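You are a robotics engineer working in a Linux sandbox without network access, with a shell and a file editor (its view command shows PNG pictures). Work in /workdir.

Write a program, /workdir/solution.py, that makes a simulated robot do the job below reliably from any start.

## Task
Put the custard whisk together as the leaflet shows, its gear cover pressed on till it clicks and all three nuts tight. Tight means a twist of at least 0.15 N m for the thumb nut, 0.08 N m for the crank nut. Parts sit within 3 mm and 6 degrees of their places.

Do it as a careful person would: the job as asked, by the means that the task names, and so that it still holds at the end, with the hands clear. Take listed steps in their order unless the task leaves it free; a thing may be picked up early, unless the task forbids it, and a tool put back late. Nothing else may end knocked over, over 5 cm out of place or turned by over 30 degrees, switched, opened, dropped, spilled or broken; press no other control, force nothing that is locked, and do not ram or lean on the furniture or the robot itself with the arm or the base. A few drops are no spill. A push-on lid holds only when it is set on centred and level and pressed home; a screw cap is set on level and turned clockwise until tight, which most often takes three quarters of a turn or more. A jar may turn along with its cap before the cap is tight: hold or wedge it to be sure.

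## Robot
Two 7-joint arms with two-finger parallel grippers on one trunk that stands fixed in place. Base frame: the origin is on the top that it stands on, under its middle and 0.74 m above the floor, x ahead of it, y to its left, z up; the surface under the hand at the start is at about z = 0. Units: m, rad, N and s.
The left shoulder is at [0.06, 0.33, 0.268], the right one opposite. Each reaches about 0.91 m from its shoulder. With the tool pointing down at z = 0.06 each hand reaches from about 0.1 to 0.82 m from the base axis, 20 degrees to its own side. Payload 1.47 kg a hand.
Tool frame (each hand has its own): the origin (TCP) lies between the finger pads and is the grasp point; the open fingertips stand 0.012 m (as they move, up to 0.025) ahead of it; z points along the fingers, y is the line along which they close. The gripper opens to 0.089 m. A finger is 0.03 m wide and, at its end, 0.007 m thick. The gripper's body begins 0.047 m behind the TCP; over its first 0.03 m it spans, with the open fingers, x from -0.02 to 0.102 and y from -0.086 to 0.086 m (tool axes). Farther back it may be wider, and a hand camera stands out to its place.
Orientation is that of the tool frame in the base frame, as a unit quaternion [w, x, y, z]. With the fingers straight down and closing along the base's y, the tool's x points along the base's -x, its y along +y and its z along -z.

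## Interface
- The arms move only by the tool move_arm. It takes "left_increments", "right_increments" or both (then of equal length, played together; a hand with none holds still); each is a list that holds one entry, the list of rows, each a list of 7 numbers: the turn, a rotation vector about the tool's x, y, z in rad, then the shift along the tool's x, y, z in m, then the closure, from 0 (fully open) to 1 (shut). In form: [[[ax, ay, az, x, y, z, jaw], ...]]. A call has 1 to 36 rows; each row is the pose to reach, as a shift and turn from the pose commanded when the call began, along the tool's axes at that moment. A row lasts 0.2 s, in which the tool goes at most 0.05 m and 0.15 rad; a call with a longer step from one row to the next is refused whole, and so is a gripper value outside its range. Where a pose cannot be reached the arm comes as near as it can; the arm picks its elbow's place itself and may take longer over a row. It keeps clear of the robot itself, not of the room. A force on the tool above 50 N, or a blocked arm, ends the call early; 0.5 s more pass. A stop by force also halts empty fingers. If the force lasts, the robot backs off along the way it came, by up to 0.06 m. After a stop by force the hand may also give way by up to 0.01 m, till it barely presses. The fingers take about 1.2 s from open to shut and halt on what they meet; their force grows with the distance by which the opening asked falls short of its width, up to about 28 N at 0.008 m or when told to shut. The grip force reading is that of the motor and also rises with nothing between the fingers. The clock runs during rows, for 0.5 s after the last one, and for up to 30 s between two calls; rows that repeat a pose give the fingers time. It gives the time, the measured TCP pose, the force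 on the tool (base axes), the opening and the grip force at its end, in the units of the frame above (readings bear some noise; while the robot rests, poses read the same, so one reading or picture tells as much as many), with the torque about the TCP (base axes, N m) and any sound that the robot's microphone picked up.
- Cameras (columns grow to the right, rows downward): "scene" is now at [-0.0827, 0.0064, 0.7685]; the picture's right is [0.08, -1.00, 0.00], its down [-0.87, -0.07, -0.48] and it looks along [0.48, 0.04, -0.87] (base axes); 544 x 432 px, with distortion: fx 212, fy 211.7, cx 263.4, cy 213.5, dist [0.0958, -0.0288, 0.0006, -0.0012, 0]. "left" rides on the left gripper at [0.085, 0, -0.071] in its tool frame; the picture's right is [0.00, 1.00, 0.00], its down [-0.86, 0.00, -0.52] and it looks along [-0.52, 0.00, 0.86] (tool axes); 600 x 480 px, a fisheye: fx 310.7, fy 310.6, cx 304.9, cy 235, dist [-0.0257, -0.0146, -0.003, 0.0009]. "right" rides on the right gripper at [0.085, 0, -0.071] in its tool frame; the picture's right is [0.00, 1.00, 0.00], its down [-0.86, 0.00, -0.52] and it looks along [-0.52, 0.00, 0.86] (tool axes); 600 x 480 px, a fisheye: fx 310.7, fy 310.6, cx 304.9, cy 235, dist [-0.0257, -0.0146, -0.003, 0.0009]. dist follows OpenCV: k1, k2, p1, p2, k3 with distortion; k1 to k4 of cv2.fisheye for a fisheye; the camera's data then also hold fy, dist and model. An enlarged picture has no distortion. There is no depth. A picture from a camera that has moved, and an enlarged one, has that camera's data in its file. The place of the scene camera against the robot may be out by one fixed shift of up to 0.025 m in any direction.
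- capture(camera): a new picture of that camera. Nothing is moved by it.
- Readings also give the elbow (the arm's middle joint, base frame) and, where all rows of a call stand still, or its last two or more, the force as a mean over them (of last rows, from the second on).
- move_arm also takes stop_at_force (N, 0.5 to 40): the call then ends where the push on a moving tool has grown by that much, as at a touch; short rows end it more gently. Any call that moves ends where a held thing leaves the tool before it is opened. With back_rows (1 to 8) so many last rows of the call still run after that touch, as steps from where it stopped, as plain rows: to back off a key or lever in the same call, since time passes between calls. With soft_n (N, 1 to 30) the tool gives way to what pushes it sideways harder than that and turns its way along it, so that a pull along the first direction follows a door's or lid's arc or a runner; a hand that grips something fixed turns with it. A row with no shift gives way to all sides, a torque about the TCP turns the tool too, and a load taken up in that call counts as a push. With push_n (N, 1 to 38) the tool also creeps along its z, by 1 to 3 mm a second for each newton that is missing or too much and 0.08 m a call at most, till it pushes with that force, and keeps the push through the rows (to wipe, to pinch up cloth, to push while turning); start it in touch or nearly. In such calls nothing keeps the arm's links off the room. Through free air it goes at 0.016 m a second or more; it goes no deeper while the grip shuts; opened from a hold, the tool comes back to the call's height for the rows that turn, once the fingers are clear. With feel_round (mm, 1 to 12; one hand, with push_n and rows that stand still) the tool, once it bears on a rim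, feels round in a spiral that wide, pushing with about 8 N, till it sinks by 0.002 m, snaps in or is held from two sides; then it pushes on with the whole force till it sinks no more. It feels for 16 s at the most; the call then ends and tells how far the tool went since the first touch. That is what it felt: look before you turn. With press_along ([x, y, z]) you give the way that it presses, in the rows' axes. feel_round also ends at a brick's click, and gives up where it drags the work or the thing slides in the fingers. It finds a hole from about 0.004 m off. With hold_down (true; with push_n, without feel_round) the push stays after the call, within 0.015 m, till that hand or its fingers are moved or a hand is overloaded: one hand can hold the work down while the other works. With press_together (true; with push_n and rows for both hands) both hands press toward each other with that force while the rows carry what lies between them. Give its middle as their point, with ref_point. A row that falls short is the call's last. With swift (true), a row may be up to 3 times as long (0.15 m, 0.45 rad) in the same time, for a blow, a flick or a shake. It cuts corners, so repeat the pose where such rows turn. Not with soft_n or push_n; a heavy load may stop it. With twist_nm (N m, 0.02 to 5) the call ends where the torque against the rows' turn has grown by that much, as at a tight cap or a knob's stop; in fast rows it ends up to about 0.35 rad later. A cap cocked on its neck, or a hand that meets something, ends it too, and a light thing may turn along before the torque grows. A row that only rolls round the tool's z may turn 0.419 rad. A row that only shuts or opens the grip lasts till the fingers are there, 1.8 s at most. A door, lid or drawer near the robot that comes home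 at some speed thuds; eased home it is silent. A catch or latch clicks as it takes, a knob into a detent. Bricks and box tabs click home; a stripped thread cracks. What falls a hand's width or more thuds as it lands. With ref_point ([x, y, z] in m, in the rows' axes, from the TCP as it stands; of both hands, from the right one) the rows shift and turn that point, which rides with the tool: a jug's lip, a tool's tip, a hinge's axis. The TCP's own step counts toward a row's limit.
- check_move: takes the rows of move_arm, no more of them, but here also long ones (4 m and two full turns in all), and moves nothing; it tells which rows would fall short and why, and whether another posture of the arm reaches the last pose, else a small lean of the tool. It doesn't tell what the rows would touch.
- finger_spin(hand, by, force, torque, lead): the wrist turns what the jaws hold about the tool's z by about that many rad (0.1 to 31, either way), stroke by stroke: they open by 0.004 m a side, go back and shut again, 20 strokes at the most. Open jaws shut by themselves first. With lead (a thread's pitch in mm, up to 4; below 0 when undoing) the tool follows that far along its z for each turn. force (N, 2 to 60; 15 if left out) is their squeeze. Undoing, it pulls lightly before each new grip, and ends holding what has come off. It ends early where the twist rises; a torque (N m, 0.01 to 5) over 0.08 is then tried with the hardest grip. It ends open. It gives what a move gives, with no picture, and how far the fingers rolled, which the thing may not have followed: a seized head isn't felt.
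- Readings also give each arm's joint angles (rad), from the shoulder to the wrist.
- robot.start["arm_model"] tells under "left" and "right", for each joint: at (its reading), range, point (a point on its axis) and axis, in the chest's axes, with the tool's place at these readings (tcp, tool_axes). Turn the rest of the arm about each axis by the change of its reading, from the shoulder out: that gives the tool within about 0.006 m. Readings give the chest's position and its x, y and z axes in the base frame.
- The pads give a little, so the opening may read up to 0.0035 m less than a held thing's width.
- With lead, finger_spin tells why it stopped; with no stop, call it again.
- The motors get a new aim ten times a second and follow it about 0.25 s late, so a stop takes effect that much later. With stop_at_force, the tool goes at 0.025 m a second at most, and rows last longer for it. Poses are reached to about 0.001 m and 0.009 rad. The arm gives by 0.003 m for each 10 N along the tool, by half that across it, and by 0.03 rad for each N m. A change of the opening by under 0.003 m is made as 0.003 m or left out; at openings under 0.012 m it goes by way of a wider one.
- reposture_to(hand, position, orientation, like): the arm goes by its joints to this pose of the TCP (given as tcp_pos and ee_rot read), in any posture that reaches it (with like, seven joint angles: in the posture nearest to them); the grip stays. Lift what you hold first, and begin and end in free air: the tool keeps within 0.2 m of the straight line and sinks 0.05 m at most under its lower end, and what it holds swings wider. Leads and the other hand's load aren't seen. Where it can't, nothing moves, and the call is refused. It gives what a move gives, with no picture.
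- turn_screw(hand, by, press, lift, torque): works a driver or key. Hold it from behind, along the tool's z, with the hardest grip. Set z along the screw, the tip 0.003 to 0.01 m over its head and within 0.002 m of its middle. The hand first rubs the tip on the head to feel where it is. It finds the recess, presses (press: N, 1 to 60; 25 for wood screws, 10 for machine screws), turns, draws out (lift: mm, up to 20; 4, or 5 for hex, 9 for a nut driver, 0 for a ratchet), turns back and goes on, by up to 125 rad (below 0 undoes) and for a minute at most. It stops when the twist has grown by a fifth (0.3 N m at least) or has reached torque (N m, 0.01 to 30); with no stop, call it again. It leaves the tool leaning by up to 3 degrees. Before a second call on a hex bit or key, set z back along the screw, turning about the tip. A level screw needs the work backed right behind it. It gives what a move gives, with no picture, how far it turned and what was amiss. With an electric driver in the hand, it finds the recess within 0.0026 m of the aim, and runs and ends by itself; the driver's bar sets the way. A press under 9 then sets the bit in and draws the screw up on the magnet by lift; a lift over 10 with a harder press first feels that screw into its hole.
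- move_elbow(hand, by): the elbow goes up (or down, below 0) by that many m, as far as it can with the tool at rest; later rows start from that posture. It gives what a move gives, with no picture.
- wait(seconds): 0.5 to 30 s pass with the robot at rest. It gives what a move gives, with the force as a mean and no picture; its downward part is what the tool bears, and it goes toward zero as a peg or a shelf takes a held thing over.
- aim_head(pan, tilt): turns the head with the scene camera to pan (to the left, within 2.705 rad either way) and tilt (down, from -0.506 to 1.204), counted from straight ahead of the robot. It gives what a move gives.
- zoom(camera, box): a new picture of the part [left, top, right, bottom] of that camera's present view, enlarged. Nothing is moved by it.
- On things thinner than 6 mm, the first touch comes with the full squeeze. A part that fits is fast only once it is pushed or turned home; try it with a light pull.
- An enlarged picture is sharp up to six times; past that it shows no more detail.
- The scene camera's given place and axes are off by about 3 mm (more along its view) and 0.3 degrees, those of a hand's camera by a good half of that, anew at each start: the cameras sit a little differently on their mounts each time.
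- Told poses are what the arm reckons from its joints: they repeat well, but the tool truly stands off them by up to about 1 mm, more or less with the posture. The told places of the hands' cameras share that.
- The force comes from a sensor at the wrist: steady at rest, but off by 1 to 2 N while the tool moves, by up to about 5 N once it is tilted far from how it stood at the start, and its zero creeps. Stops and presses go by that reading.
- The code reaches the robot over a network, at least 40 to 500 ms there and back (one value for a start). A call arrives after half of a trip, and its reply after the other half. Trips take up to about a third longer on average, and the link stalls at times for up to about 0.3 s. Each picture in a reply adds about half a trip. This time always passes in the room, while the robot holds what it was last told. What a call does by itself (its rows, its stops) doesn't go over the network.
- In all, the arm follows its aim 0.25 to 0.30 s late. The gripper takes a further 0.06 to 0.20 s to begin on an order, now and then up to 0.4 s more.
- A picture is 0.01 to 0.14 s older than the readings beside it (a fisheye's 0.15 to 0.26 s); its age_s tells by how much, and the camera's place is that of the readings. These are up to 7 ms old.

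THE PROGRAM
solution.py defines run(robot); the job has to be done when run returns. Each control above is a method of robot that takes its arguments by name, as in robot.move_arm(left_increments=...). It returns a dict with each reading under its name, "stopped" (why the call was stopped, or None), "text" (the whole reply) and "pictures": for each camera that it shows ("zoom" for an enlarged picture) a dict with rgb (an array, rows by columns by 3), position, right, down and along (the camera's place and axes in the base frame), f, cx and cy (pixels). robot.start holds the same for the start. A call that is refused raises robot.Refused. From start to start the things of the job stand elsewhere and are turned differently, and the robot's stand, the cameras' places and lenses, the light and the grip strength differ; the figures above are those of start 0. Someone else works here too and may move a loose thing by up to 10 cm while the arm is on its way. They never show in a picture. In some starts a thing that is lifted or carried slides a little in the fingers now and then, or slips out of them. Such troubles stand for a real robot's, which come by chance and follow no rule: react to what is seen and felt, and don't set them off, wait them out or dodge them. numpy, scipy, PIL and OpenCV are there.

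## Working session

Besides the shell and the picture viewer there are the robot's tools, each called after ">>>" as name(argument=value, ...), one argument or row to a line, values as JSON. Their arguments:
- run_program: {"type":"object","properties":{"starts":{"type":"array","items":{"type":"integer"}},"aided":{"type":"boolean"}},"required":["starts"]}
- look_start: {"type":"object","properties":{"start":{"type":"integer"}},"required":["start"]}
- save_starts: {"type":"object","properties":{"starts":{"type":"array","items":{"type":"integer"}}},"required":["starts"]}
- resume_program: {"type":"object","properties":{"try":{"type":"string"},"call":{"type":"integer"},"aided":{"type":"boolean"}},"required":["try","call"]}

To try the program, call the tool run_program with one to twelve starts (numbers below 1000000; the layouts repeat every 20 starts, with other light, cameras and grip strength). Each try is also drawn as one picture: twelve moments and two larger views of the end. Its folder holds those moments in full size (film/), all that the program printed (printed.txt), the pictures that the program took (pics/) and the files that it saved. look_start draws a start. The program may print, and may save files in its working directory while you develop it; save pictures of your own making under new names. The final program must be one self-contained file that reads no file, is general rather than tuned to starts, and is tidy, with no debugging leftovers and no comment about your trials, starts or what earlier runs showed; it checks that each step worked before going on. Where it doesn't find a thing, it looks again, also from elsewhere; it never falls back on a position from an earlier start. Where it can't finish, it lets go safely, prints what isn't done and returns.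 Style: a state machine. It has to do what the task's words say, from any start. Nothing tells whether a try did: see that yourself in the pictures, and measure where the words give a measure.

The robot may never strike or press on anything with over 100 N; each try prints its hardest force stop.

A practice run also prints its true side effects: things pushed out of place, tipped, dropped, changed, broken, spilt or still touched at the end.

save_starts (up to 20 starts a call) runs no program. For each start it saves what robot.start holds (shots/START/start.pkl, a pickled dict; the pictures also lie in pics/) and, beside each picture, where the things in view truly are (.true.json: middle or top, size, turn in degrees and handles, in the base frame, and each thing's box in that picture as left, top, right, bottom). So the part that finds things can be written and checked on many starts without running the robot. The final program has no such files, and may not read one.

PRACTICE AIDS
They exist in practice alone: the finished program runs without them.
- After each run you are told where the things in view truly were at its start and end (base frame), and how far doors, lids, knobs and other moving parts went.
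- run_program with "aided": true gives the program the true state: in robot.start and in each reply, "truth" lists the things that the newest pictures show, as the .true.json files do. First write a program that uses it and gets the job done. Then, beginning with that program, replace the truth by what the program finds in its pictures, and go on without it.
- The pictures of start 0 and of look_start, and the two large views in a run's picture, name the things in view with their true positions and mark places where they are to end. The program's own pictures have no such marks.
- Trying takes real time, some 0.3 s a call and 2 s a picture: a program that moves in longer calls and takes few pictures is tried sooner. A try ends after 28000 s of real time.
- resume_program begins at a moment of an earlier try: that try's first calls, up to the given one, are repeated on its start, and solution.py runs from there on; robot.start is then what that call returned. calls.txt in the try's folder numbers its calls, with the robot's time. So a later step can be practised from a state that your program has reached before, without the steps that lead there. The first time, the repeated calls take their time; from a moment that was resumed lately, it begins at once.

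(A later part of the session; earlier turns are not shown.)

```bash
cd /workdir && cat dev/p3_arm.py dev/p4_table.py
```

```text
# ---------------------------------------------------------------------------------------------
# Arms
# ---------------------------------------------------------------------------------------------

class Kinematics:
    """The arm's joints, to foresee which poses it reaches and which way its wrist has to turn."""

    def __init__(self, start, side):
        model = start["arm_model"][side]
        chest = shift(start["chest position"])
        self.at = np.array(model["at"])
        self.limits = np.array(model["range"])
        self.points = apply(chest, model["point"])
        self.axes = unit(np.array(model["axis"]))
        self.tool = chest @ frame(*model["tool_axes"], model["tcp"])
        self.shoulder = self.points[1]

    def chain(self, joints):
        """The tool's pose, and each joint's point and axis."""
        rot, offset = np.eye(3), np.zeros(3)
        points, axes = np.empty((7, 3)), np.empty((7, 3))
        for i in range(7):
            points[i], axes[i] = rot @ self.points[i] + offset, rot @ self.axes[i]
            rot = rot @ cv2.Rodrigues(self.axes[i] * (joints[i] - self.at[i]))[0]
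            offset = points[i] - rot @ self.points[i]
        pose = np.eye(4)
        pose[:3, :3] = rot
        return placed(pose, offset) @ self.tool, points, axes

    def follow(self, pose, joints, rounds=8):
        """Joints for a pose near the given joints' own, with the elbow drawn upright; None if there are none."""
        joints = np.array(joints, float)
        for _ in range(rounds):
            tool, points, axes = self.chain(joints)
            error = np.r_[pose[:3, 3] - tool[:3, 3], 0.3 * rotvec_of(pose @ tool.T)]
            jacobian = np.vstack([np.cross(axes, tool[:3, 3] - points).T, 0.3 * axes.T])
            solve = jacobian.T @ np.linalg.inv(jacobian @ jacobian.T + 1e-4 * np.eye(6))
            wish = np.zeros(7)
            wish[2] = -0.5 * joints[2]
            step = solve @ error + wish - solve @ (jacobian @ wish)
            joints += step * min(1.0, 0.6 / (np.abs(step).max() + 1e-9))
            if norm(error) < 2e-3 and np.abs(step).max() < 0.03:
                break
        return joints if norm(error) < 5e-3 else None

    def posture(self, pose):
        """The arm's natural joints for a pose, or None."""
        wrist = pose[:3, 3] - 0.25 * pose[:3, 2] - self.shoulder
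        joints = np.array([self.axes[0][2] * np.arctan2(wrist[1], wrist[0]), -0.3, 0, 2.4, 0, 1.0, 0])
        tool, _, axes = self.chain(joints)
        aligned = turn(swing(tool[:3, 2], pose[:3, 2])) @ tool
        joints[6] = rotvec_of(pose @ aligned.T) @ pose[:3, 2] * np.sign(axes[6] @ tool[:3, 2])
        joints = self.follow(pose, joints, 25)
        return None if joints is None else np.r_[joints[:6], wrap(joints[6])]

    def margin(self, joints):
        """How far the nearest joint is from its limit."""
        if joints is None:
            return -1.0
        return float(np.minimum(joints - self.limits[:, 0], self.limits[:, 1] - joints).min())


def glide(start, goal, step=0.04, roll=0.0, round_about=None):
    """Poses from start to goal, straight or round a vertical axis; lean and roll change evenly."""
    leans = [swing(-EZ, pose[:3, 2]) for pose in (start, goal)]
    yaws = [yaw_of(turn(-lean) @ pose @ FINGERS_DOWN) for lean, pose in zip(leans, (start, goal))]
    rolled = roll + wrap(yaws[1] - yaws[0] - roll)
    swept = np.hypot(rolled, norm(leans[1] - leans[0]))
    shares = np.linspace(0, 1, 30)[:, None]
    track = start[:3, 3] + (goal[:3, 3] - start[:3, 3]) * shares
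    if round_about is not None:
        ends = np.log([complex(*(pose[:2, 3] - round_about[:2])) for pose in (start, goal)])
        arc = np.exp(ends[0] + (ends[1] - ends[0]) * shares[:, 0])
        track[:, :2] = round_about[:2] + np.c_[arc.real, arc.imag]
    length = 29 * np.linalg.norm(np.diff(track, axis=0), axis=1).max()
    count = int(np.ceil(max(length / step, swept / min(0.13, step * 6), 1)))
    return [shift([np.interp(s, shares[:, 0], column) for column in track.T])
            @ turn(leans[0] + (leans[1] - leans[0]) * s) @ spin(yaws[0] + rolled * s) @ FINGERS_DOWN
            for s in np.arange(1, count + 1) / count]


def camera_pose(picture):
    return frame(picture["right"], picture["down"], picture["along"], picture["position"])


class Arm:
    """One arm with its gripper and camera; aim is its commanded pose, as nearly as that can be told."""

    def __init__(self, robot, side):
        self.robot, self.side = robot, side
        self.kinematics = Kinematics(robot.start, side)
        self.lens = robot.start["pictures"][side]
        self.read(robot.start)
        self.mount = self.told_mount = inverse(self.pose) @ camera_pose(self.lens)
        self.asked = min(self.opening, WIDEST)
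        self.white = self.load = self.grip = None

    def read(self, reply):
        w, x, y, z = reply[self.side + "_ee_rot"]
        self.pose = shift(reply[self.side + "_tcp_pos"]) @ turn(Rotation.from_quat([x, y, z, w]).as_rotvec())
        self.joints = np.array(reply[self.side + "_joint angles"])
        self.opening = reply[self.side + "_opening"]
        self.aim = self.pose
        self.moment = np.array(reply[self.side + "_moment"])
        return reply

    @property
    def place(self):
        return self.pose[:3, 3].copy()

    def rows(self, poses):
        closure = float(np.clip(1 - self.asked / WIDEST, 0, 1))
        steps = [inverse(self.aim) @ pose for pose in poses]
        return {self.side + "_increments": [[[*map(float, rotvec_of(s)), *map(float, s[:3, 3]), closure]
                                             for s in steps]]}

    def play(self, poses, **options):
        """One call, whatever comes of it."""
        if max(np.divide(gap_between(self.aim, poses[0]), (0.049, 0.148))) > 1:
            poses = glide(self.aim, poses[0])[:-1] + poses
        reply = self.read(self.robot.move_arm(**self.rows(poses[:36]), **options))
        if not reply["stopped"] and "push_n" not in options and gap_between(self.pose, poses[-1])[0] < 2.5 * MM:
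            self.aim = placed(self.pose, 0.7 * poses[-1][:3, 3] + 0.3 * self.place)
        return reply

    def follow(self, poses):
        """Goes through poses in free air."""
        for first in range(0, len(poses), 20):
            part = poses[first:first + 20]
            stopped = self.play(part)["stopped"]
            distance, angle = gap_between(self.pose, part[-1])
            if stopped or distance > 12 * MM or angle > 4 * DEG:
                raise Trouble(f"the {self.side} arm did not get where it was sent ({stopped})")

    def settle(self, pose, within=0.8 * MM):
        """Goes to a pose close by, and once more if the joints' play has left it too far off."""
        self.follow(glide(self.aim, pose, 0.015) + [pose])
        if gap_between(self.pose, pose)[0] > within:
            self.follow([pose, pose])

    def feel(self, pose, force, step=2 * MM):
        """Goes slowly to a pose close by, or till it touches. Tells how far short it stopped."""
        self.play(glide(self.aim, pose, max(step, gap_between(self.aim, pose)[0] / 32)) + [pose], stop_at_force=force)
        return gap_between(self.pose, pose)[0]

    def set_opening(self, width):
        self.asked = width
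        self.play([self.aim])

    def pixel_of(self, points):
        """Where points show in the hand camera's whole picture."""
        local = apply(inverse(self.pose @ self.mount), points)
        angle = np.arctan2(np.linalg.norm(local[..., :2], axis=-1), local[..., 2])[..., None]
        bent = angle * (1 + self.lens["dist"][0] * angle ** 2 + self.lens["dist"][1] * angle ** 4)
        return np.array([self.lens["cx"], self.lens["cy"]]) + self.lens["f"] * bent * unit(local[..., :2])

    def picture(self, box):
        shot = self.robot.zoom(camera=self.side, box=[int(side) for side in box])["pictures"]["zoom"]
        self.pose = placed(camera_pose(shot) @ inverse(self.told_mount), self.place)
        return View(shot["rgb"], self.pose @ self.mount, shot["f"], (shot["cx"], shot["cy"]),
                    [(hand_shape(round(self.opening / MM)), self.pose)], self.white)

    def picture_of(self, points, border=8 * MM):
        """An enlarged picture that takes in these points."""
        pixels = self.pixel_of(np.vstack([np.reshape(points, (-1, 3)) + border * way for way in (*np.eye(3), *-np.eye(3))]))
        size = np.array(self.lens["rgb"].shape[1::-1])
        pixels = np.clip(pixels, 0, size)
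        half = np.minimum(max(np.ptp(pixels, axis=0).max(), 100), size) / 2
        middle = np.clip((pixels.min(0) + pixels.max(0)) / 2, half, size - half)
        return self.picture([*(middle - half), *(middle + half)])

    def calibrate(self):
        """Finds how the camera really sits on the hand, by the outline of the open fingers."""
        views = []
        for box in ([110, 270, 230, 410], [385, 270, 505, 410]):
            view = self.picture(box)
            grey = cv2.GaussianBlur(view.rgb, (0, 0), 1).max(2)
            dark, light = np.percentile(grey, (20, 70))
            outline = np.interp(grey, (0.65 * dark + 0.35 * light, 0.35 * dark + 0.65 * light + 1), (0, 200))
            views.append(View(np.dstack([outline] * 3), view.camera, view.focal, view.centre))
        pose = self.pose
        for reach in (6 * MM, 1.5 * MM):
            fit = fit_edges(finger_outline(), pose, views, reach, (4 * MM, 0.15 * DEG), play=0.01 * MM)
            pose = fit.pose
        note("fingers", Fit(inverse(self.pose) @ pose, fit.scores, fit.lengths, fit.slips))
        if fit.scores.min() < 0.35:
            return False
        self.mount = inverse(pose) @ self.pose @ self.mount
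        return True


# ---------------------------------------------------------------------------------------------
# What is known of the table, and finding things on it
# ---------------------------------------------------------------------------------------------

CELL = 3 * MM
GRID = np.dstack([*np.meshgrid(np.arange(-0.06, 0.75, CELL), np.arange(-0.66, 0.72, CELL), indexing="ij"), np.zeros((270, 460))])
LEVEL = ((30 * MM, 30 * MM, 0.7 * MM), (0.2 * DEG, 0.2 * DEG, 10 * DEG))


@dataclass(eq=False)
class Thing:
    kind: str
    pose: np.ndarray
    score: float = 1.0
    seat: np.ndarray = None
    looks: list = field(default_factory=list)

    @property
    def shape(self):
        return SHAPES[self.kind]

    @property
    def middle(self):
        return apply(self.pose, self.shape.middle)

    @property
    def corners(self):
        return apply(self.pose, self.shape.corners)


def mosaic(views, tint, height, hiders=()):
    """A tint over the grid at some height, as the mean of the views, and where any view shows the grid."""
    total, weight = np.zeros((2, *GRID.shape[:2]), np.float32)
    for view in views:
        pixels, depth = view.project(GRID + EZ * height)
        pixels = np.where(depth[..., None] > 0.01, pixels, -9).astype(np.float32)
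        free = 1 - cv2.dilate(view.silhouette([*view.blockers, *hiders]), np.ones((9, 9))).astype(np.float32)
        seen = cv2.remap(free, pixels, None, cv2.INTER_NEAREST)
        seen *= (unit(view.eye - GRID)[..., 2] ** 8).astype(np.float32)
        total += seen * cv2.remap(view.tint(tint), pixels, None, cv2.INTER_LINEAR)
        weight += seen
    return total / (weight + 1e-9), weight > 0


def sweep(layers, yaws):
    """Level poses, best first, at which outlines (mm) cover the most of their evidence maps."""
    reach = int(max(np.abs(outline).max() for _, outlines in layers for outline, _ in outlines) * 1.42 * MM / CELL) + 1
    best, best_yaw = np.full(GRID.shape[:2], -np.inf), np.zeros(GRID.shape[:2])
    for yaw in yaws:
        score = 0
        for evidence, outlines in layers:
            kernel = np.zeros((2 * reach + 1,) * 2, np.float32)
            for outline, weight in outlines:
                cv2.fillConvexPoly(kernel, (apply(spin(yaw), outline)[:, 1::-1] * MM / CELL + reach + 0.5).astype(np.int32), weight)
            score = score + cv2.filter2D(evidence, -1, kernel, borderType=cv2.BORDER_CONSTANT)
        best_yaw[score > best] = yaw
        best = np.maximum(best, score)
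    return [shift(GRID[cell]) @ spin(best_yaw[cell]) for cell in peaks(best, 0.12, 0)]


def peaks(score, apart, least):
    size = 2 * int(apart / CELL) + 1
    cells = np.argwhere((score > least) & (score >= cv2.dilate(score, np.ones((size, size)))))
    return sorted(map(tuple, cells), key=lambda cell: -score[cell])


def matches(kind, site, floor, view, slack, keep):
    """The poses near a site, lying on that floor, whose edges best match the view."""
    shape = SHAPES[kind]
    cell = max(shape.radius / 42, 0.6 * MM)
    span = int(slack / cell)
    size = 2 * (int(1.25 * shape.radius / cell) + span + 2)
    local = view.aimed(site, size / 2 * cell, size)
    tensor = cv2.GaussianBlur(local.tensor(0.7), (0, 0), 0.6)
    strengths = [np.maximum(edge_strength(tensor, np.cos(a), np.sin(a)), 0) for a in np.arange(12) * np.pi / 12]
    clear = [cv2.GaussianBlur(cv2.dilate(s / (s + 0.03), np.ones((3, 3))), (0, 0), 0.8) for s in strengths]
    windows = np.lib.stride_tricks.sliding_window_view(np.float32(clear), (2 * span + 1,) * 2, (1, 2))
    found = []
    for rest in KINDS[kind].rests:
        height = floor - apply(rest, shape.corners - shape.middle)[:, 2].min()
        middle = local.on_plane(local.centre, height)
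        points, tangents, weights = shape.template(unit(view.eye - middle) @ rest[:3, :3])
        pixels, normals, _ = edge_normals(local, middle + apply(rest, points), apply(rest, tangents))
        columns, rows = np.clip(np.rint(pixels).astype(int) - span, 0, size - 2 * span - 1).T
        bins = np.rint(np.arctan2(normals[:, 1], normals[:, 0]) * 12 / np.pi).astype(int) % 12
        score = np.tensordot(np.float32(weights), windows[bins, rows, columns], 1)
        row, column = np.unravel_index(score.argmax(), score.shape)
        middle = local.on_plane(local.centre + [column - span, row - span], height)
        found.append((score.max(), shift(middle) @ rest @ shift(-shape.middle)))
    chosen = []
    for _, pose in sorted(found, key=lambda item: -item[0]):
        if all(angle_between(pose[:3, 2], other[:3, 2]) > 12 * DEG
               or norm(apply(pose, shape.middle) - apply(other, shape.middle)) > 6 * MM for other in chosen):
            chosen.append(pose)
        if len(chosen) == keep:
            break
    return chosen


def tint_share(kind, pose, view):
    """How well the colours inside a part's outline suit it, from 0 to 1."""
    shape = SHAPES[kind]
    pixels = view.project(apply(pose, shape.core))[0]
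    columns, rows = pixels[view.sees(apply(pose, shape.core))].astype(int).T
    if len(rows) == 0:
        return 0.0
    if kind == "beater":
        return 1 - float(np.mean(view.tint("red")[rows, columns]))
    return float(view.tint("ivory" if kind == "small gear" else KINDS[kind].tint)[rows, columns].mean())


class Table:
    def __init__(self, arms):
        self.things = [Thing("arm base", shift(arm.kinematics.shoulder * [1, 1, 0])) for arm in arms]
        self.things.append(Thing("mast", np.eye(4)))
        self.gone = []

    def forget(self, thing):
        """A thing is not there after all; what looks like it at that place is to be doubted."""
        self.things.remove(thing)
        self.gone.append(thing)

    def all(self, *kinds):
        return [thing for thing in self.things if thing.kind in kinds]

    def loose(self, kind):
        return [thing for thing in self.all(kind) if thing.seat is None]

    def hiders(self, *but):
        return [(thing.shape, thing.pose) for thing in self.things
                if thing not in but and thing.kind not in ("board", "block", "wall")]

    @property
    def jar(self):
        return self.all("jar")[0]

    @property
    def fitted(self):
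        return [thing for thing in self.things if thing.seat is not None]

    def move_jar(self, pose):
        self.jar.pose = pose
        for thing in self.fitted:
            thing.pose = pose @ thing.seat

    def whisk(self):
        """The jar and what is mounted on it, as one shape."""
        return joined([(self.jar.shape, np.eye(4)), *((thing.shape, thing.seat) for thing in self.fitted
                                                      if thing.kind in ("bridge", "thumb nut", "cover"))])

    def levelled(self, kind, pose):
        """The pose made exactly level, if the part lies flat as nearly as can be seen."""
        shape = SHAPES[kind]
        up = EZ * np.sign(pose[2, 2])
        if angle_between(pose[:3, 2], up) * np.ptp(shape.corners[:, :2], axis=0).max() > 2.5 * MM:
            return pose
        middle = apply(pose, shape.middle)
        return shift(middle) @ turn(swing(pose[:3, 2], up)) @ shift(-middle) @ pose

    def floor(self, point):
        """The height of the table or board under a point."""
        boards = [board for board in self.all("board", "block") if (np.abs(
            apply(inverse(board.pose), point) - board.shape.middle) < board.shape.corners.max(0))[:2].all()]
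        return max([board.corners[:, 2].max() for board in boards], default=0.0)

    def find_fixtures(self, views):
        if not self.all("leaflet"):
            self.find_leaflet(views)
        if not self.all("jar") or not self.jar.score:
            self.find_jar(views)
        if not self.all("block"):
            self.things = [thing for thing in self.things if thing.kind != "board"]
            self.find_boards(views)

    def add_level(self, kind, poses, views, reach, least):
        views = [view.behind(self.hiders()) for view in views]
        fits = [fit_edges(SHAPES[kind], pose, facing(views, SHAPES[kind], pose, 3), reach, LEVEL, play=MM) for pose in poses]
        fit = max(fits, key=lambda fit: fit.score, default=None)
        if fit is None or fit.score < least:
            raise Trouble(f"the {kind} is not to be seen")
        self.things.append(Thing(kind, fit.pose))
        note(kind, fit)
        return self.things[-1]

    def find_leaflet(self, views):
        """By its two red drawings of the finished whisk, and the print above them."""
        layers = []
        for height, y0, y1 in ((42, -176, -72), (58, -27, 71)):
            x = height / np.tan(62 * DEG)
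            layers.append((mosaic(views, "red", height * MM, self.hiders())[0],
                           [(rectangle(x - 24, x + 24, y0 - 20, y1 + 20, 0), -0.5), (rectangle(x - 9, x + 9, y0, y1, 0), 1)]))
        layers.append((mosaic(views, "busy", 0.115, self.hiders())[0], [(rectangle(50, 72, -200, 200, 0), 0.25)]))
        poses = [pose @ spin(yaw * DEG) for pose in sweep(layers, np.arange(-12, 13, 2) * DEG)[:2] for yaw in (-2, 2)]
        leaflet = self.add_level("leaflet", poses, views, 10 * MM, 0.12)
        self.things.append(Thing("wall", shift(EX * (leaflet.pose[0, 3] + 0.2))))

    def find_jar(self, views):
        red, _ = mosaic(views, "red", LUG_TOP * MM, self.hiders())
        outlines = [(circle(112, 0), -0.3), (rectangle(-102, 102, -14, 14, 0), 1), (circle(71, 0), 1), (circle(60, 0), -0.5)]
        return self.add_level("jar", sweep([(red, outlines)], np.arange(0, 180, 5) * DEG)[:2], views, 8 * MM, 0.15)

    def find_boards(self, views):
        wood, seen = mosaic(views, "wood", 10 * MM, self.hiders())
        outlines = [(rectangle(-135, 135, -150, 150, 0), -1), (rectangle(-120, 120, -135, 135, 0), 1)]
        poses = sweep([(wood - 0.3 * seen, outlines)], np.arange(-90, 90, 3) * DEG)
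        boards = [self.add_level("board", poses[k:k + 1], views, 8 * MM, 0.1) for k in (0, 1)]
        self.add_level("block", [board.pose @ spin(yaw) @ shift([-0.05, 0.06, 0.01]) for board in boards
                                 for yaw in (0, np.pi)], views, 3 * MM, 0.05)

    def measure(self, kind, pose, views, reach, *but):
        """A loose part's fit in the views, scored by its edges and its colour."""
        shape = SHAPES[kind]
        views = facing([view.behind(self.hiders(*but)) for view in views], shape, pose, 2)
        sure_of_depth = len(views) > 1 or norm(views[0].eye - pose[:3, 3]) < 0.3
        fit = fit_edges(shape, pose, views, reach, ((6 * MM, 6 * MM, 6 * MM if sure_of_depth else MM), 15 * DEG),
                        play=0.7 * MM, most=400)
        fit.scores *= min(1.0, 0.3 + 1.1 * max(tint_share(kind, fit.pose, view) for view in views))
        fit.scores *= min(1.0, max(share_seen(shape, fit.pose, view) for view in views) / 0.7)
        return fit

    def identify(self, kind, site, views, *but, slack=None, keep=3):
        """The best fit of a part of this kind near a site, however it lies."""
        view = facing([view.behind(self.hiders(*but)) for view in views], SHAPES[kind], shift(site - SHAPES[kind].middle), 1)[0]
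        poses = matches(kind, site, min(self.floor(site), 10 * MM), view, slack or KINDS[kind].slack, keep)
        reach = 2.5 * MM + SHAPES[kind].radius / 20
        return max((self.measure(kind, pose, views, reach, *but) for pose in poses), key=lambda fit: fit.support)

    def find(self, kind, views, least=0.1):
        """Looks for the missing parts of a kind, and adds those that it finds."""
        traits = KINDS[kind]
        missing = traits.count - len(self.all(kind))
        if not missing:
            return
        height = 25 * MM if kind in ("beater", "crank", "cover") else 18 * MM
        evidence, _ = mosaic(views, traits.tint, height, self.hiders())
        x, y = self.all("leaflet")[0].pose[:2, 3]
        evidence[(GRID[..., 0] > x + 0.2) | (np.abs(GRID[..., 1] - y) > 0.6)] = 0
        evidence = cv2.GaussianBlur(evidence, (0, 0), traits.spread / CELL)
        cells = peaks(evidence, 1.5 * traits.spread, 0.04)[:missing + (4 if traits.tint == "busy" else 2)]
        fits = [self.identify(kind, GRID[cell] + EZ * height, views) for cell in cells]
        for fit in fits:
            fit.scores *= 0.7 ** sum(thing.kind == kind and norm(apply(fit.pose, thing.shape.middle) - thing.middle) < 25 * MM
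                                     for thing in self.gone)
        for fit in sorted(fits, key=lambda fit: -fit.score):
            thing = Thing(kind, fit.pose, fit.score)
            note(kind, fit)
            if fit.score > least and len(self.all(kind)) < traits.count and all(
                    norm(thing.middle - other.middle) > 20 * MM for other in self.all(kind)):
                self.things.append(thing)


def keyed(kind, pose, view, turns, play=0.3 * MM):
    """The fit of a part's square or hexagon, from whichever of these turns (degrees) suits the view best."""
    return max((fit_edges(KEYS[kind], pose @ spin(angle * DEG), [view], 3 * play, (play, (0.1 * DEG, 0.1 * DEG, 3 * DEG)),
                          pose[:3, :3], 0.01 * MM, 200) for angle in turns), key=lambda fit: fit.score)


def phased(kind, pose, view):
    """A gear looks the same turned by a tooth, but for its key: the pose turned so that this fits too."""
    pitch = {"small gear": 30, "large gear": 20}.get(kind)
    if pitch is None:
        return pose
    turned = rotvec_of(inverse(pose) @ keyed(kind, pose, view, (0, pitch, -pitch)).pose)[2]
    return pose @ spin(round(turned / DEG / pitch) * pitch * DEG)


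def share_seen(shape, pose, view):
    return float(view.sees(apply(pose, shape.points[::max(1, len(shape.points) // 40)])).mean())


def facing(views, shape, pose, count):
    """The views that show a thing best."""
    merits = [share_seen(shape, pose, view) ** 2 / norm(apply(pose, shape.middle) - view.eye) for view in views]
    order = np.argsort(merits)[::-1][:count]
    return [views[k] for k in order if merits[k] >= 0.25 * merits[order[0]]]


def note(*a):
    pass
```

```bash
cd /workdir && cat dev/p5_plan.py
```

```text
# ---------------------------------------------------------------------------------------------
# Room for the hand, and ways through it
# ---------------------------------------------------------------------------------------------

FLOOR_GAP = 2 * MM


def clearance(things, pose, opening, load=None, floor=True):
    """How near the hand, and points that ride with it, come to the table and these things (up to 30 mm)."""
    opening = round(opening / MM)
    boxes = hand_boxes(opening) * MM
    points = apply(pose, hand_points(opening) if load is None else np.vstack([hand_points(opening), load]))
    least = min(30 * MM, points[:, 2].min()) if floor else 30 * MM
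    for thing in things:
        shape, local = thing.shape, inverse(thing.pose)
        if norm(thing.middle - pose[:3, 3] + 0.08 * pose[:3, 2]) > shape.radius + 0.24:
            continue
        skin = apply(inverse(pose) @ thing.pose, shape.skin)
        skin = skin[(np.abs(skin - [0.03, 0, -0.11]) < [0.11, 0.115, 0.17]).all(1), None]
        if len(skin):
            beyond = np.maximum(boxes[:, ::2] - skin, skin - boxes[:, 1::2])
            least = min(least, (np.linalg.norm(np.maximum(beyond, 0), axis=2) + np.minimum(beyond.max(2), 0)).min())
        near = points[np.linalg.norm(points - thing.middle, axis=1) < shape.radius + 20 * MM]
        if len(near):
            least = min(least, shape.distance(apply(local, near)))
    return float(least)


def arm_clearance(things, arm, joints):
    """How near the wrist and forearm come to the table and the tall things on it."""
    points = arm.kinematics.chain(joints)[1]
    spine = np.vstack([np.linspace(points[3], points[5], 5), (points[5] + points[6]) / 2])
    least = spine[:, 2].min()
    for thing in things:
        if thing.kind in ("leaflet", "wall", "jar", "beater"):
            least = min(least, thing.shape.distance(apply(inverse(thing.pose), spine)))
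    return least - 0.06


def strain(things, arm, pose):
    """How awkward a pose is for the arm; infinite where it cannot take it."""
    joints = arm.kinematics.posture(pose)
    margin = arm.kinematics.margin(joints)
    if margin < 0.07 or arm_clearance(things, arm, joints) < 10 * MM:
        return np.inf
    return 0.12 / margin + 0.15 / max(abs(joints[5]), 0.05)


def backed(pose, distance):
    return pose @ shift(-EZ * distance)


def raised(pose, height):
    return shift(EZ * height) @ pose


def ways(arm, goal, load):
    """Paths to the goal: direct if it is close by, else over the top, rolling the wrist either way round."""
    start, shoulder = arm.pose, arm.kinematics.shoulder
    if norm((goal - start)[:2, 3]) < 0.09 and gap_between(start, goal)[1] < 50 * DEG:
        yield glide(start, goal, 0.03)
    points = hand_points(30) if load is None else np.vstack([hand_points(30), load])
    for floor in (0.125, 0.18, 0.23):
        first, last = (raised(pose, max(0.0, floor - apply(pose, points)[:, 2].min())) for pose in (start, goal))
        hub = shoulder + 0.3 * unit(((first + last)[:3, 3] / 2 - shoulder) * [1, 1, 0])
        hub[2] = max(first[2, 3], last[2, 3])
        for roll in (0, 3.8, -3.8):
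            for middle in (glide(first, last, roll=roll), glide(first, last, roll=roll, round_about=shoulder),
                           glide(first, placed(first, hub)) + glide(placed(first, hub), placed(last, hub), roll=roll)
                           + glide(placed(last, hub), last)):
                yield glide(start, first, 0.03) + middle + glide(last, goal, 0.03)


def tightness(things, arm, path):
    """How far the joints come within reach of their limits along a path, in sum."""
    joints, total = arm.joints, 0.0
    for pose in path[::-2][::-1]:
        joints = arm.kinematics.follow(pose, joints, 5)
        if joints is None or arm_clearance(things, arm, joints) < 0:
            return np.inf
        total += max(0.0, 0.12 - arm.kinematics.margin(joints))
    return total if arm.kinematics.margin(joints) > -0.05 else np.inf


def travel(table, arm, goal):
    """Takes the hand and its load to a pose by the first path that is clear."""
    things = [thing for thing in table.things if thing is not arm.load]
    load = apply(arm.grip, arm.load.shape.skin[::3]) if arm.load else None
    opening = max(arm.opening, arm.asked)
    least = min(15 * MM, *(clearance(things, pose, opening, load) - 2 * MM for pose in (arm.pose, goal)))
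    doubtful = []
    for path in ways(arm, goal, load):
        if all(clearance(things, pose, opening, load) > least for pose in path):
            tight = tightness(things, arm, path)
            if tight == 0:
                return arm.follow(path + [goal])
            if tight < np.inf:
                doubtful.append((tight, path))
    for _, path in sorted(doubtful, key=lambda item: item[0])[:4]:
        rows = path[::-(len(path) // 30 + 1)][::-1]
        if "fall short" not in arm.robot.check_move(**arm.rows(rows))["text"]:
            return arm.follow(path + [goal])
    raise Trouble(f"the {arm.side} arm has no clear way")


# ---------------------------------------------------------------------------------------------
# Choosing how to take hold of a part
# ---------------------------------------------------------------------------------------------

@dataclass
class Pinch:
    """Where the pads may close on a part: they touch it along an upright line (mm), a width apart."""
    low: float
    high: float
    width: float
    yaws: range = None
    fits: tuple = (0,)
    x: float = 0.0

    @property
    def line(self):
        return np.linspace([self.x, 0, self.low], [self.x, 0, self.high], 12) * MM


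PINCHES = {
    "beater": [Pinch(73, 92, 7.9, fits=(0, 10, 20, 30, 40, 50, 60, 70))],
    "bridge": [Pinch(1.5, 10, 58, range(0, 360, 180))],
    "thumb nut": [Pinch(4.5, 18, 24.7)],
    "crank nut": [Pinch(4.5, 16, 22.7)],
    "small gear": [Pinch(2, 11, 33.2, range(0, 360, 30))],
    "large gear": [Pinch(23.5, 34, 14, range(0, 360, 60)), Pinch(14, 23, 20, fits=())],
    "cover": [Pinch(7, 25, 58, range(0, 360, 180))],
    "crank": [Pinch(2, 12, 24.2, range(0, 360, 180)), Pinch(18, 36, 20.8, range(0, 360, 90), (), 54)],
}


@dataclass
class Grasp:
    """The tool's pose in the part's frame before the fingers shut, and the part's in the tool's after."""
    pose: np.ndarray
    grip: np.ndarray
    width: float
    opening: float
    cost: float


STANDOFF, RELEASE = 40 * MM, 9 * MM


def aims(thing, fitting):
    """Cost, pinch, tool's pose on the line of contact, and skew for each way to come at a part as it lies.

    With a skew, the part turns into line on the table as the fingers shut."""
    up = thing.pose[2, :3]
    for pinch in PINCHES[thing.kind]:
        yaws = np.radians(pinch.yaws) if pinch.yaws else np.arctan2(up[1], up[0]) + np.arange(24) * 15 * DEG
        pitches = {sign * pitch for pitch in (pinch.fits if fitting else range(0, 181, 10)) for sign in (1, -1)}
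        skews = (0, 12 * DEG, -12 * DEG) if abs(up[2]) < 0.6 or len(yaws) == 2 else (0,)
        for yaw, pitch in itertools.product(yaws, np.radians(sorted(pitches))):
            aim = tool_pose(pinch.line.mean(0), yaw, pitch)
            lean, slope = angle_between(up, -aim[:3, 2]), abs(np.arcsin(up @ aim[:3, 1]))
            if lean < 52 * DEG and slope < (8 * DEG if pitch and pinch.yaws is None else 30 * DEG):
                yield from ((lean + 2 * slope + 6 * abs(skew), pinch, aim, skew) for skew in skews)


def roomy_grasp(others, thing, pinch, aim, skew):
    """The grasp that goes as deep and opens as wide as there is room for, or None."""
    width, line = pinch.width * MM, pinch.line
    skewed = shift(aim[:3, 3]) @ turn(thing.pose[2, :3] * skew) @ shift(-aim[:3, 3])
    deepest = norm(line[-1] - line[0]) / 2 * abs(aim[2, 2]) + 5 * MM * abs(aim[2, 0])
    for depth in np.arange(deepest, -4 * MM, -MM):
        held = backed(aim, tip_reach(width) - depth)
        x, _, z = apply(inverse(held), line).T
        contact = np.mean((np.abs(x) < 13 * MM) & (z < tip_reach(width) - 1.5 * MM))
        pose = thing.pose @ skewed @ held
        if contact < 0.45:
            return None
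        if clearance(others, pose, width) > FLOOR_GAP:
            break
    standing = [other for other in others if other.kind != "board"]
    for spare in (18 * MM, 12 * MM, 7 * MM):
        beside = min(clearance(standing, backed(pose, back), width + spare, floor=False) for back in (0, 0.02, STANDOFF))
        if beside > 2.5 * MM and clearance([*others, thing], pose, width + spare) > 0.8 * MM:
            cost = 1.5 * (1 - contact) + 30 * (18 * MM - spare) + 4 * MM / beside
            return Grasp(skewed @ held, inverse(held), width, width + spare, cost)
    return None


def best_pick(table, arms, thing, fitting, sequel):
    """The arm and grasp that best take a part, counting sequel(arm, grasp), the cost of what follows."""
    others = [other for other in table.things if other is not thing]
    options = []
    for (cost, pinch, aim, skew), arm in itertools.product(aims(thing, fitting), arms):
        pose = thing.pose @ aim
        outward = (pose[:3, 3] - arm.kinematics.shoulder) * [1, 1, 0]
        if norm(outward) < 0.68:
            cost += 2 * norm(outward) + 0.15 * angle_between(outward, pose[:3, 0])
            options.append((cost, arm, pinch, aim, skew))
    found, sequels = [], {}
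    for cost, arm, pinch, aim, skew in sorted(options, key=lambda option: option[0])[:400]:
        grasp = roomy_grasp(others, thing, pinch, aim, skew)
        if grasp:
            cost += grasp.cost + max(strain(others, arm, backed(thing.pose @ grasp.pose, back)) for back in (0, STANDOFF))
        if grasp and cost < np.inf:
            key = arm, grasp.grip[:3, 0 if pinch.yaws else 2:].round(4).tobytes()
            if key not in sequels:
                sequels[key] = sequel(arm, grasp)
            if sequels[key] < np.inf:
                found.append((cost + sequels[key], arm, grasp))
        if len(found) == 12 or found and len(sequels) >= 10:
            break
    return min(found, key=lambda option: option[0])[1:] if found else None


def free_spots(table, thing, arm):
    """Flat places to put a part down, with the most room round them first."""
    others = [other for other in table.things if other is not thing and other.kind not in ("board", "wall")]
    outline = cKDTree(np.vstack([apply(other.pose, other.shape.skin) for other in others])[:, :2])
    spots = []
    for x, y in itertools.product(np.arange(0.16, table.all("leaflet")[0].pose[0, 3], 0.02), np.arange(-0.46, 0.55, 0.02)):
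        spot = np.array([x, y, 0.0])
        room = outline.query(spot[:2])[0] - thing.shape.radius
        distance = norm((spot - arm.kinematics.shoulder)[:2])
        if room > 35 * MM and 0.27 < distance < 0.52 and norm(spot[:2] - table.jar.pose[:2, 3]) > 0.1:
            floors = {table.floor(spot + point) for point in circle(thing.shape.radius + 15 * MM, 0, 8)}
            if len(floors) == 1:
                spots.append((min(room, 0.09) - 0.08 * norm(spot - thing.middle), spot + EZ * floors.pop()))
    chosen = []
    for _, spot in sorted(spots, key=lambda item: -item[0]):
        if len(chosen) < 4 and all(norm(spot - other) > 0.07 for other in chosen):
            chosen.append(spot)
    return chosen


def put_downs(thing, grip, spot, tilts):
    """Poses of the tool that leave a held part at a spot, tilted by one of these angles, with their costs."""
    axis = grip[:3, 2]
    upright = np.arctan2(-axis[0], -axis[2])
    corners = apply(grip, thing.shape.corners)
    for tilt, short in itertools.product(tilts, (0, 8 * DEG, 16 * DEG) if "nut" in thing.kind else (0,)):
        pitch = wrap(upright + tilt)
        pitch -= np.sign(pitch) * min(short, abs(pitch))
        level = tool_pose(np.zeros(3), 0, pitch)
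        lowest = apply(level, corners)[:, 2].min()
        drop = max(0.0, lowest + 0.8 * MM - apply(level, hand_points(25))[:, 2].min())
        if abs(pitch) < 67 * DEG and drop < 4 * MM:
            middle = apply(level @ grip, thing.shape.middle)
            level = shift([-middle[0], -middle[1], drop - lowest]) @ level
            for yaw in np.arange(12) * 30 * DEG:
                yield 1.5 * abs(pitch) + 2 * short + drop / (5 * MM), shift(spot) @ spin(yaw) @ level


def retake_cost(things, arm, thing, pose):
    """How awkward a part would be to take again: from above, or leaning over its head if it lies."""
    up = pose[:3, 2]
    point, lying = apply(pose, PINCHES[thing.kind][-1].line.mean(0)), abs(up[2]) < 0.6
    toward = np.arctan2(up[1], up[0]) if lying else yaw_of(pose)
    tools = [backed(tool_pose(point, toward + yaw, sign * lying * 25 * DEG), 28 * MM) for yaw, sign in ((0, -1), (np.pi, 1))]
    return min(5.0, *(strain(things, arm, tool) + 10 * MM / max(clearance(things, tool, 45 * MM, floor=False), 1e-6)
                      for tool in tools))


def plan_put_down(table, arm, thing, grip, opening, tilts, spots):
    """The cost and the tool's pose of the best way to put a part down, or None."""
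    others = [other for other in table.things if other is not thing]
    beside = [other for other in others if other.kind != "board"]
    for spot in spots:
        options = []
        for cost, pose in sorted(put_downs(thing, grip, spot, tilts), key=lambda item: item[0])[:24]:
            room = clearance(beside, raised(pose, 12 * MM), opening, apply(grip, thing.shape.corners))
            if room > 10 * MM and clearance(others, pose, opening) > 0.5 * MM:
                cost += max(strain(others, arm, pose), strain(others, arm, backed(pose, STANDOFF)))
                options.append((cost + retake_cost(beside, arm, thing, pose @ grip), pose))
        best = min(options, key=lambda item: item[0], default=(np.inf, None))
        if best[0] < np.inf:
            return best
    return None
```

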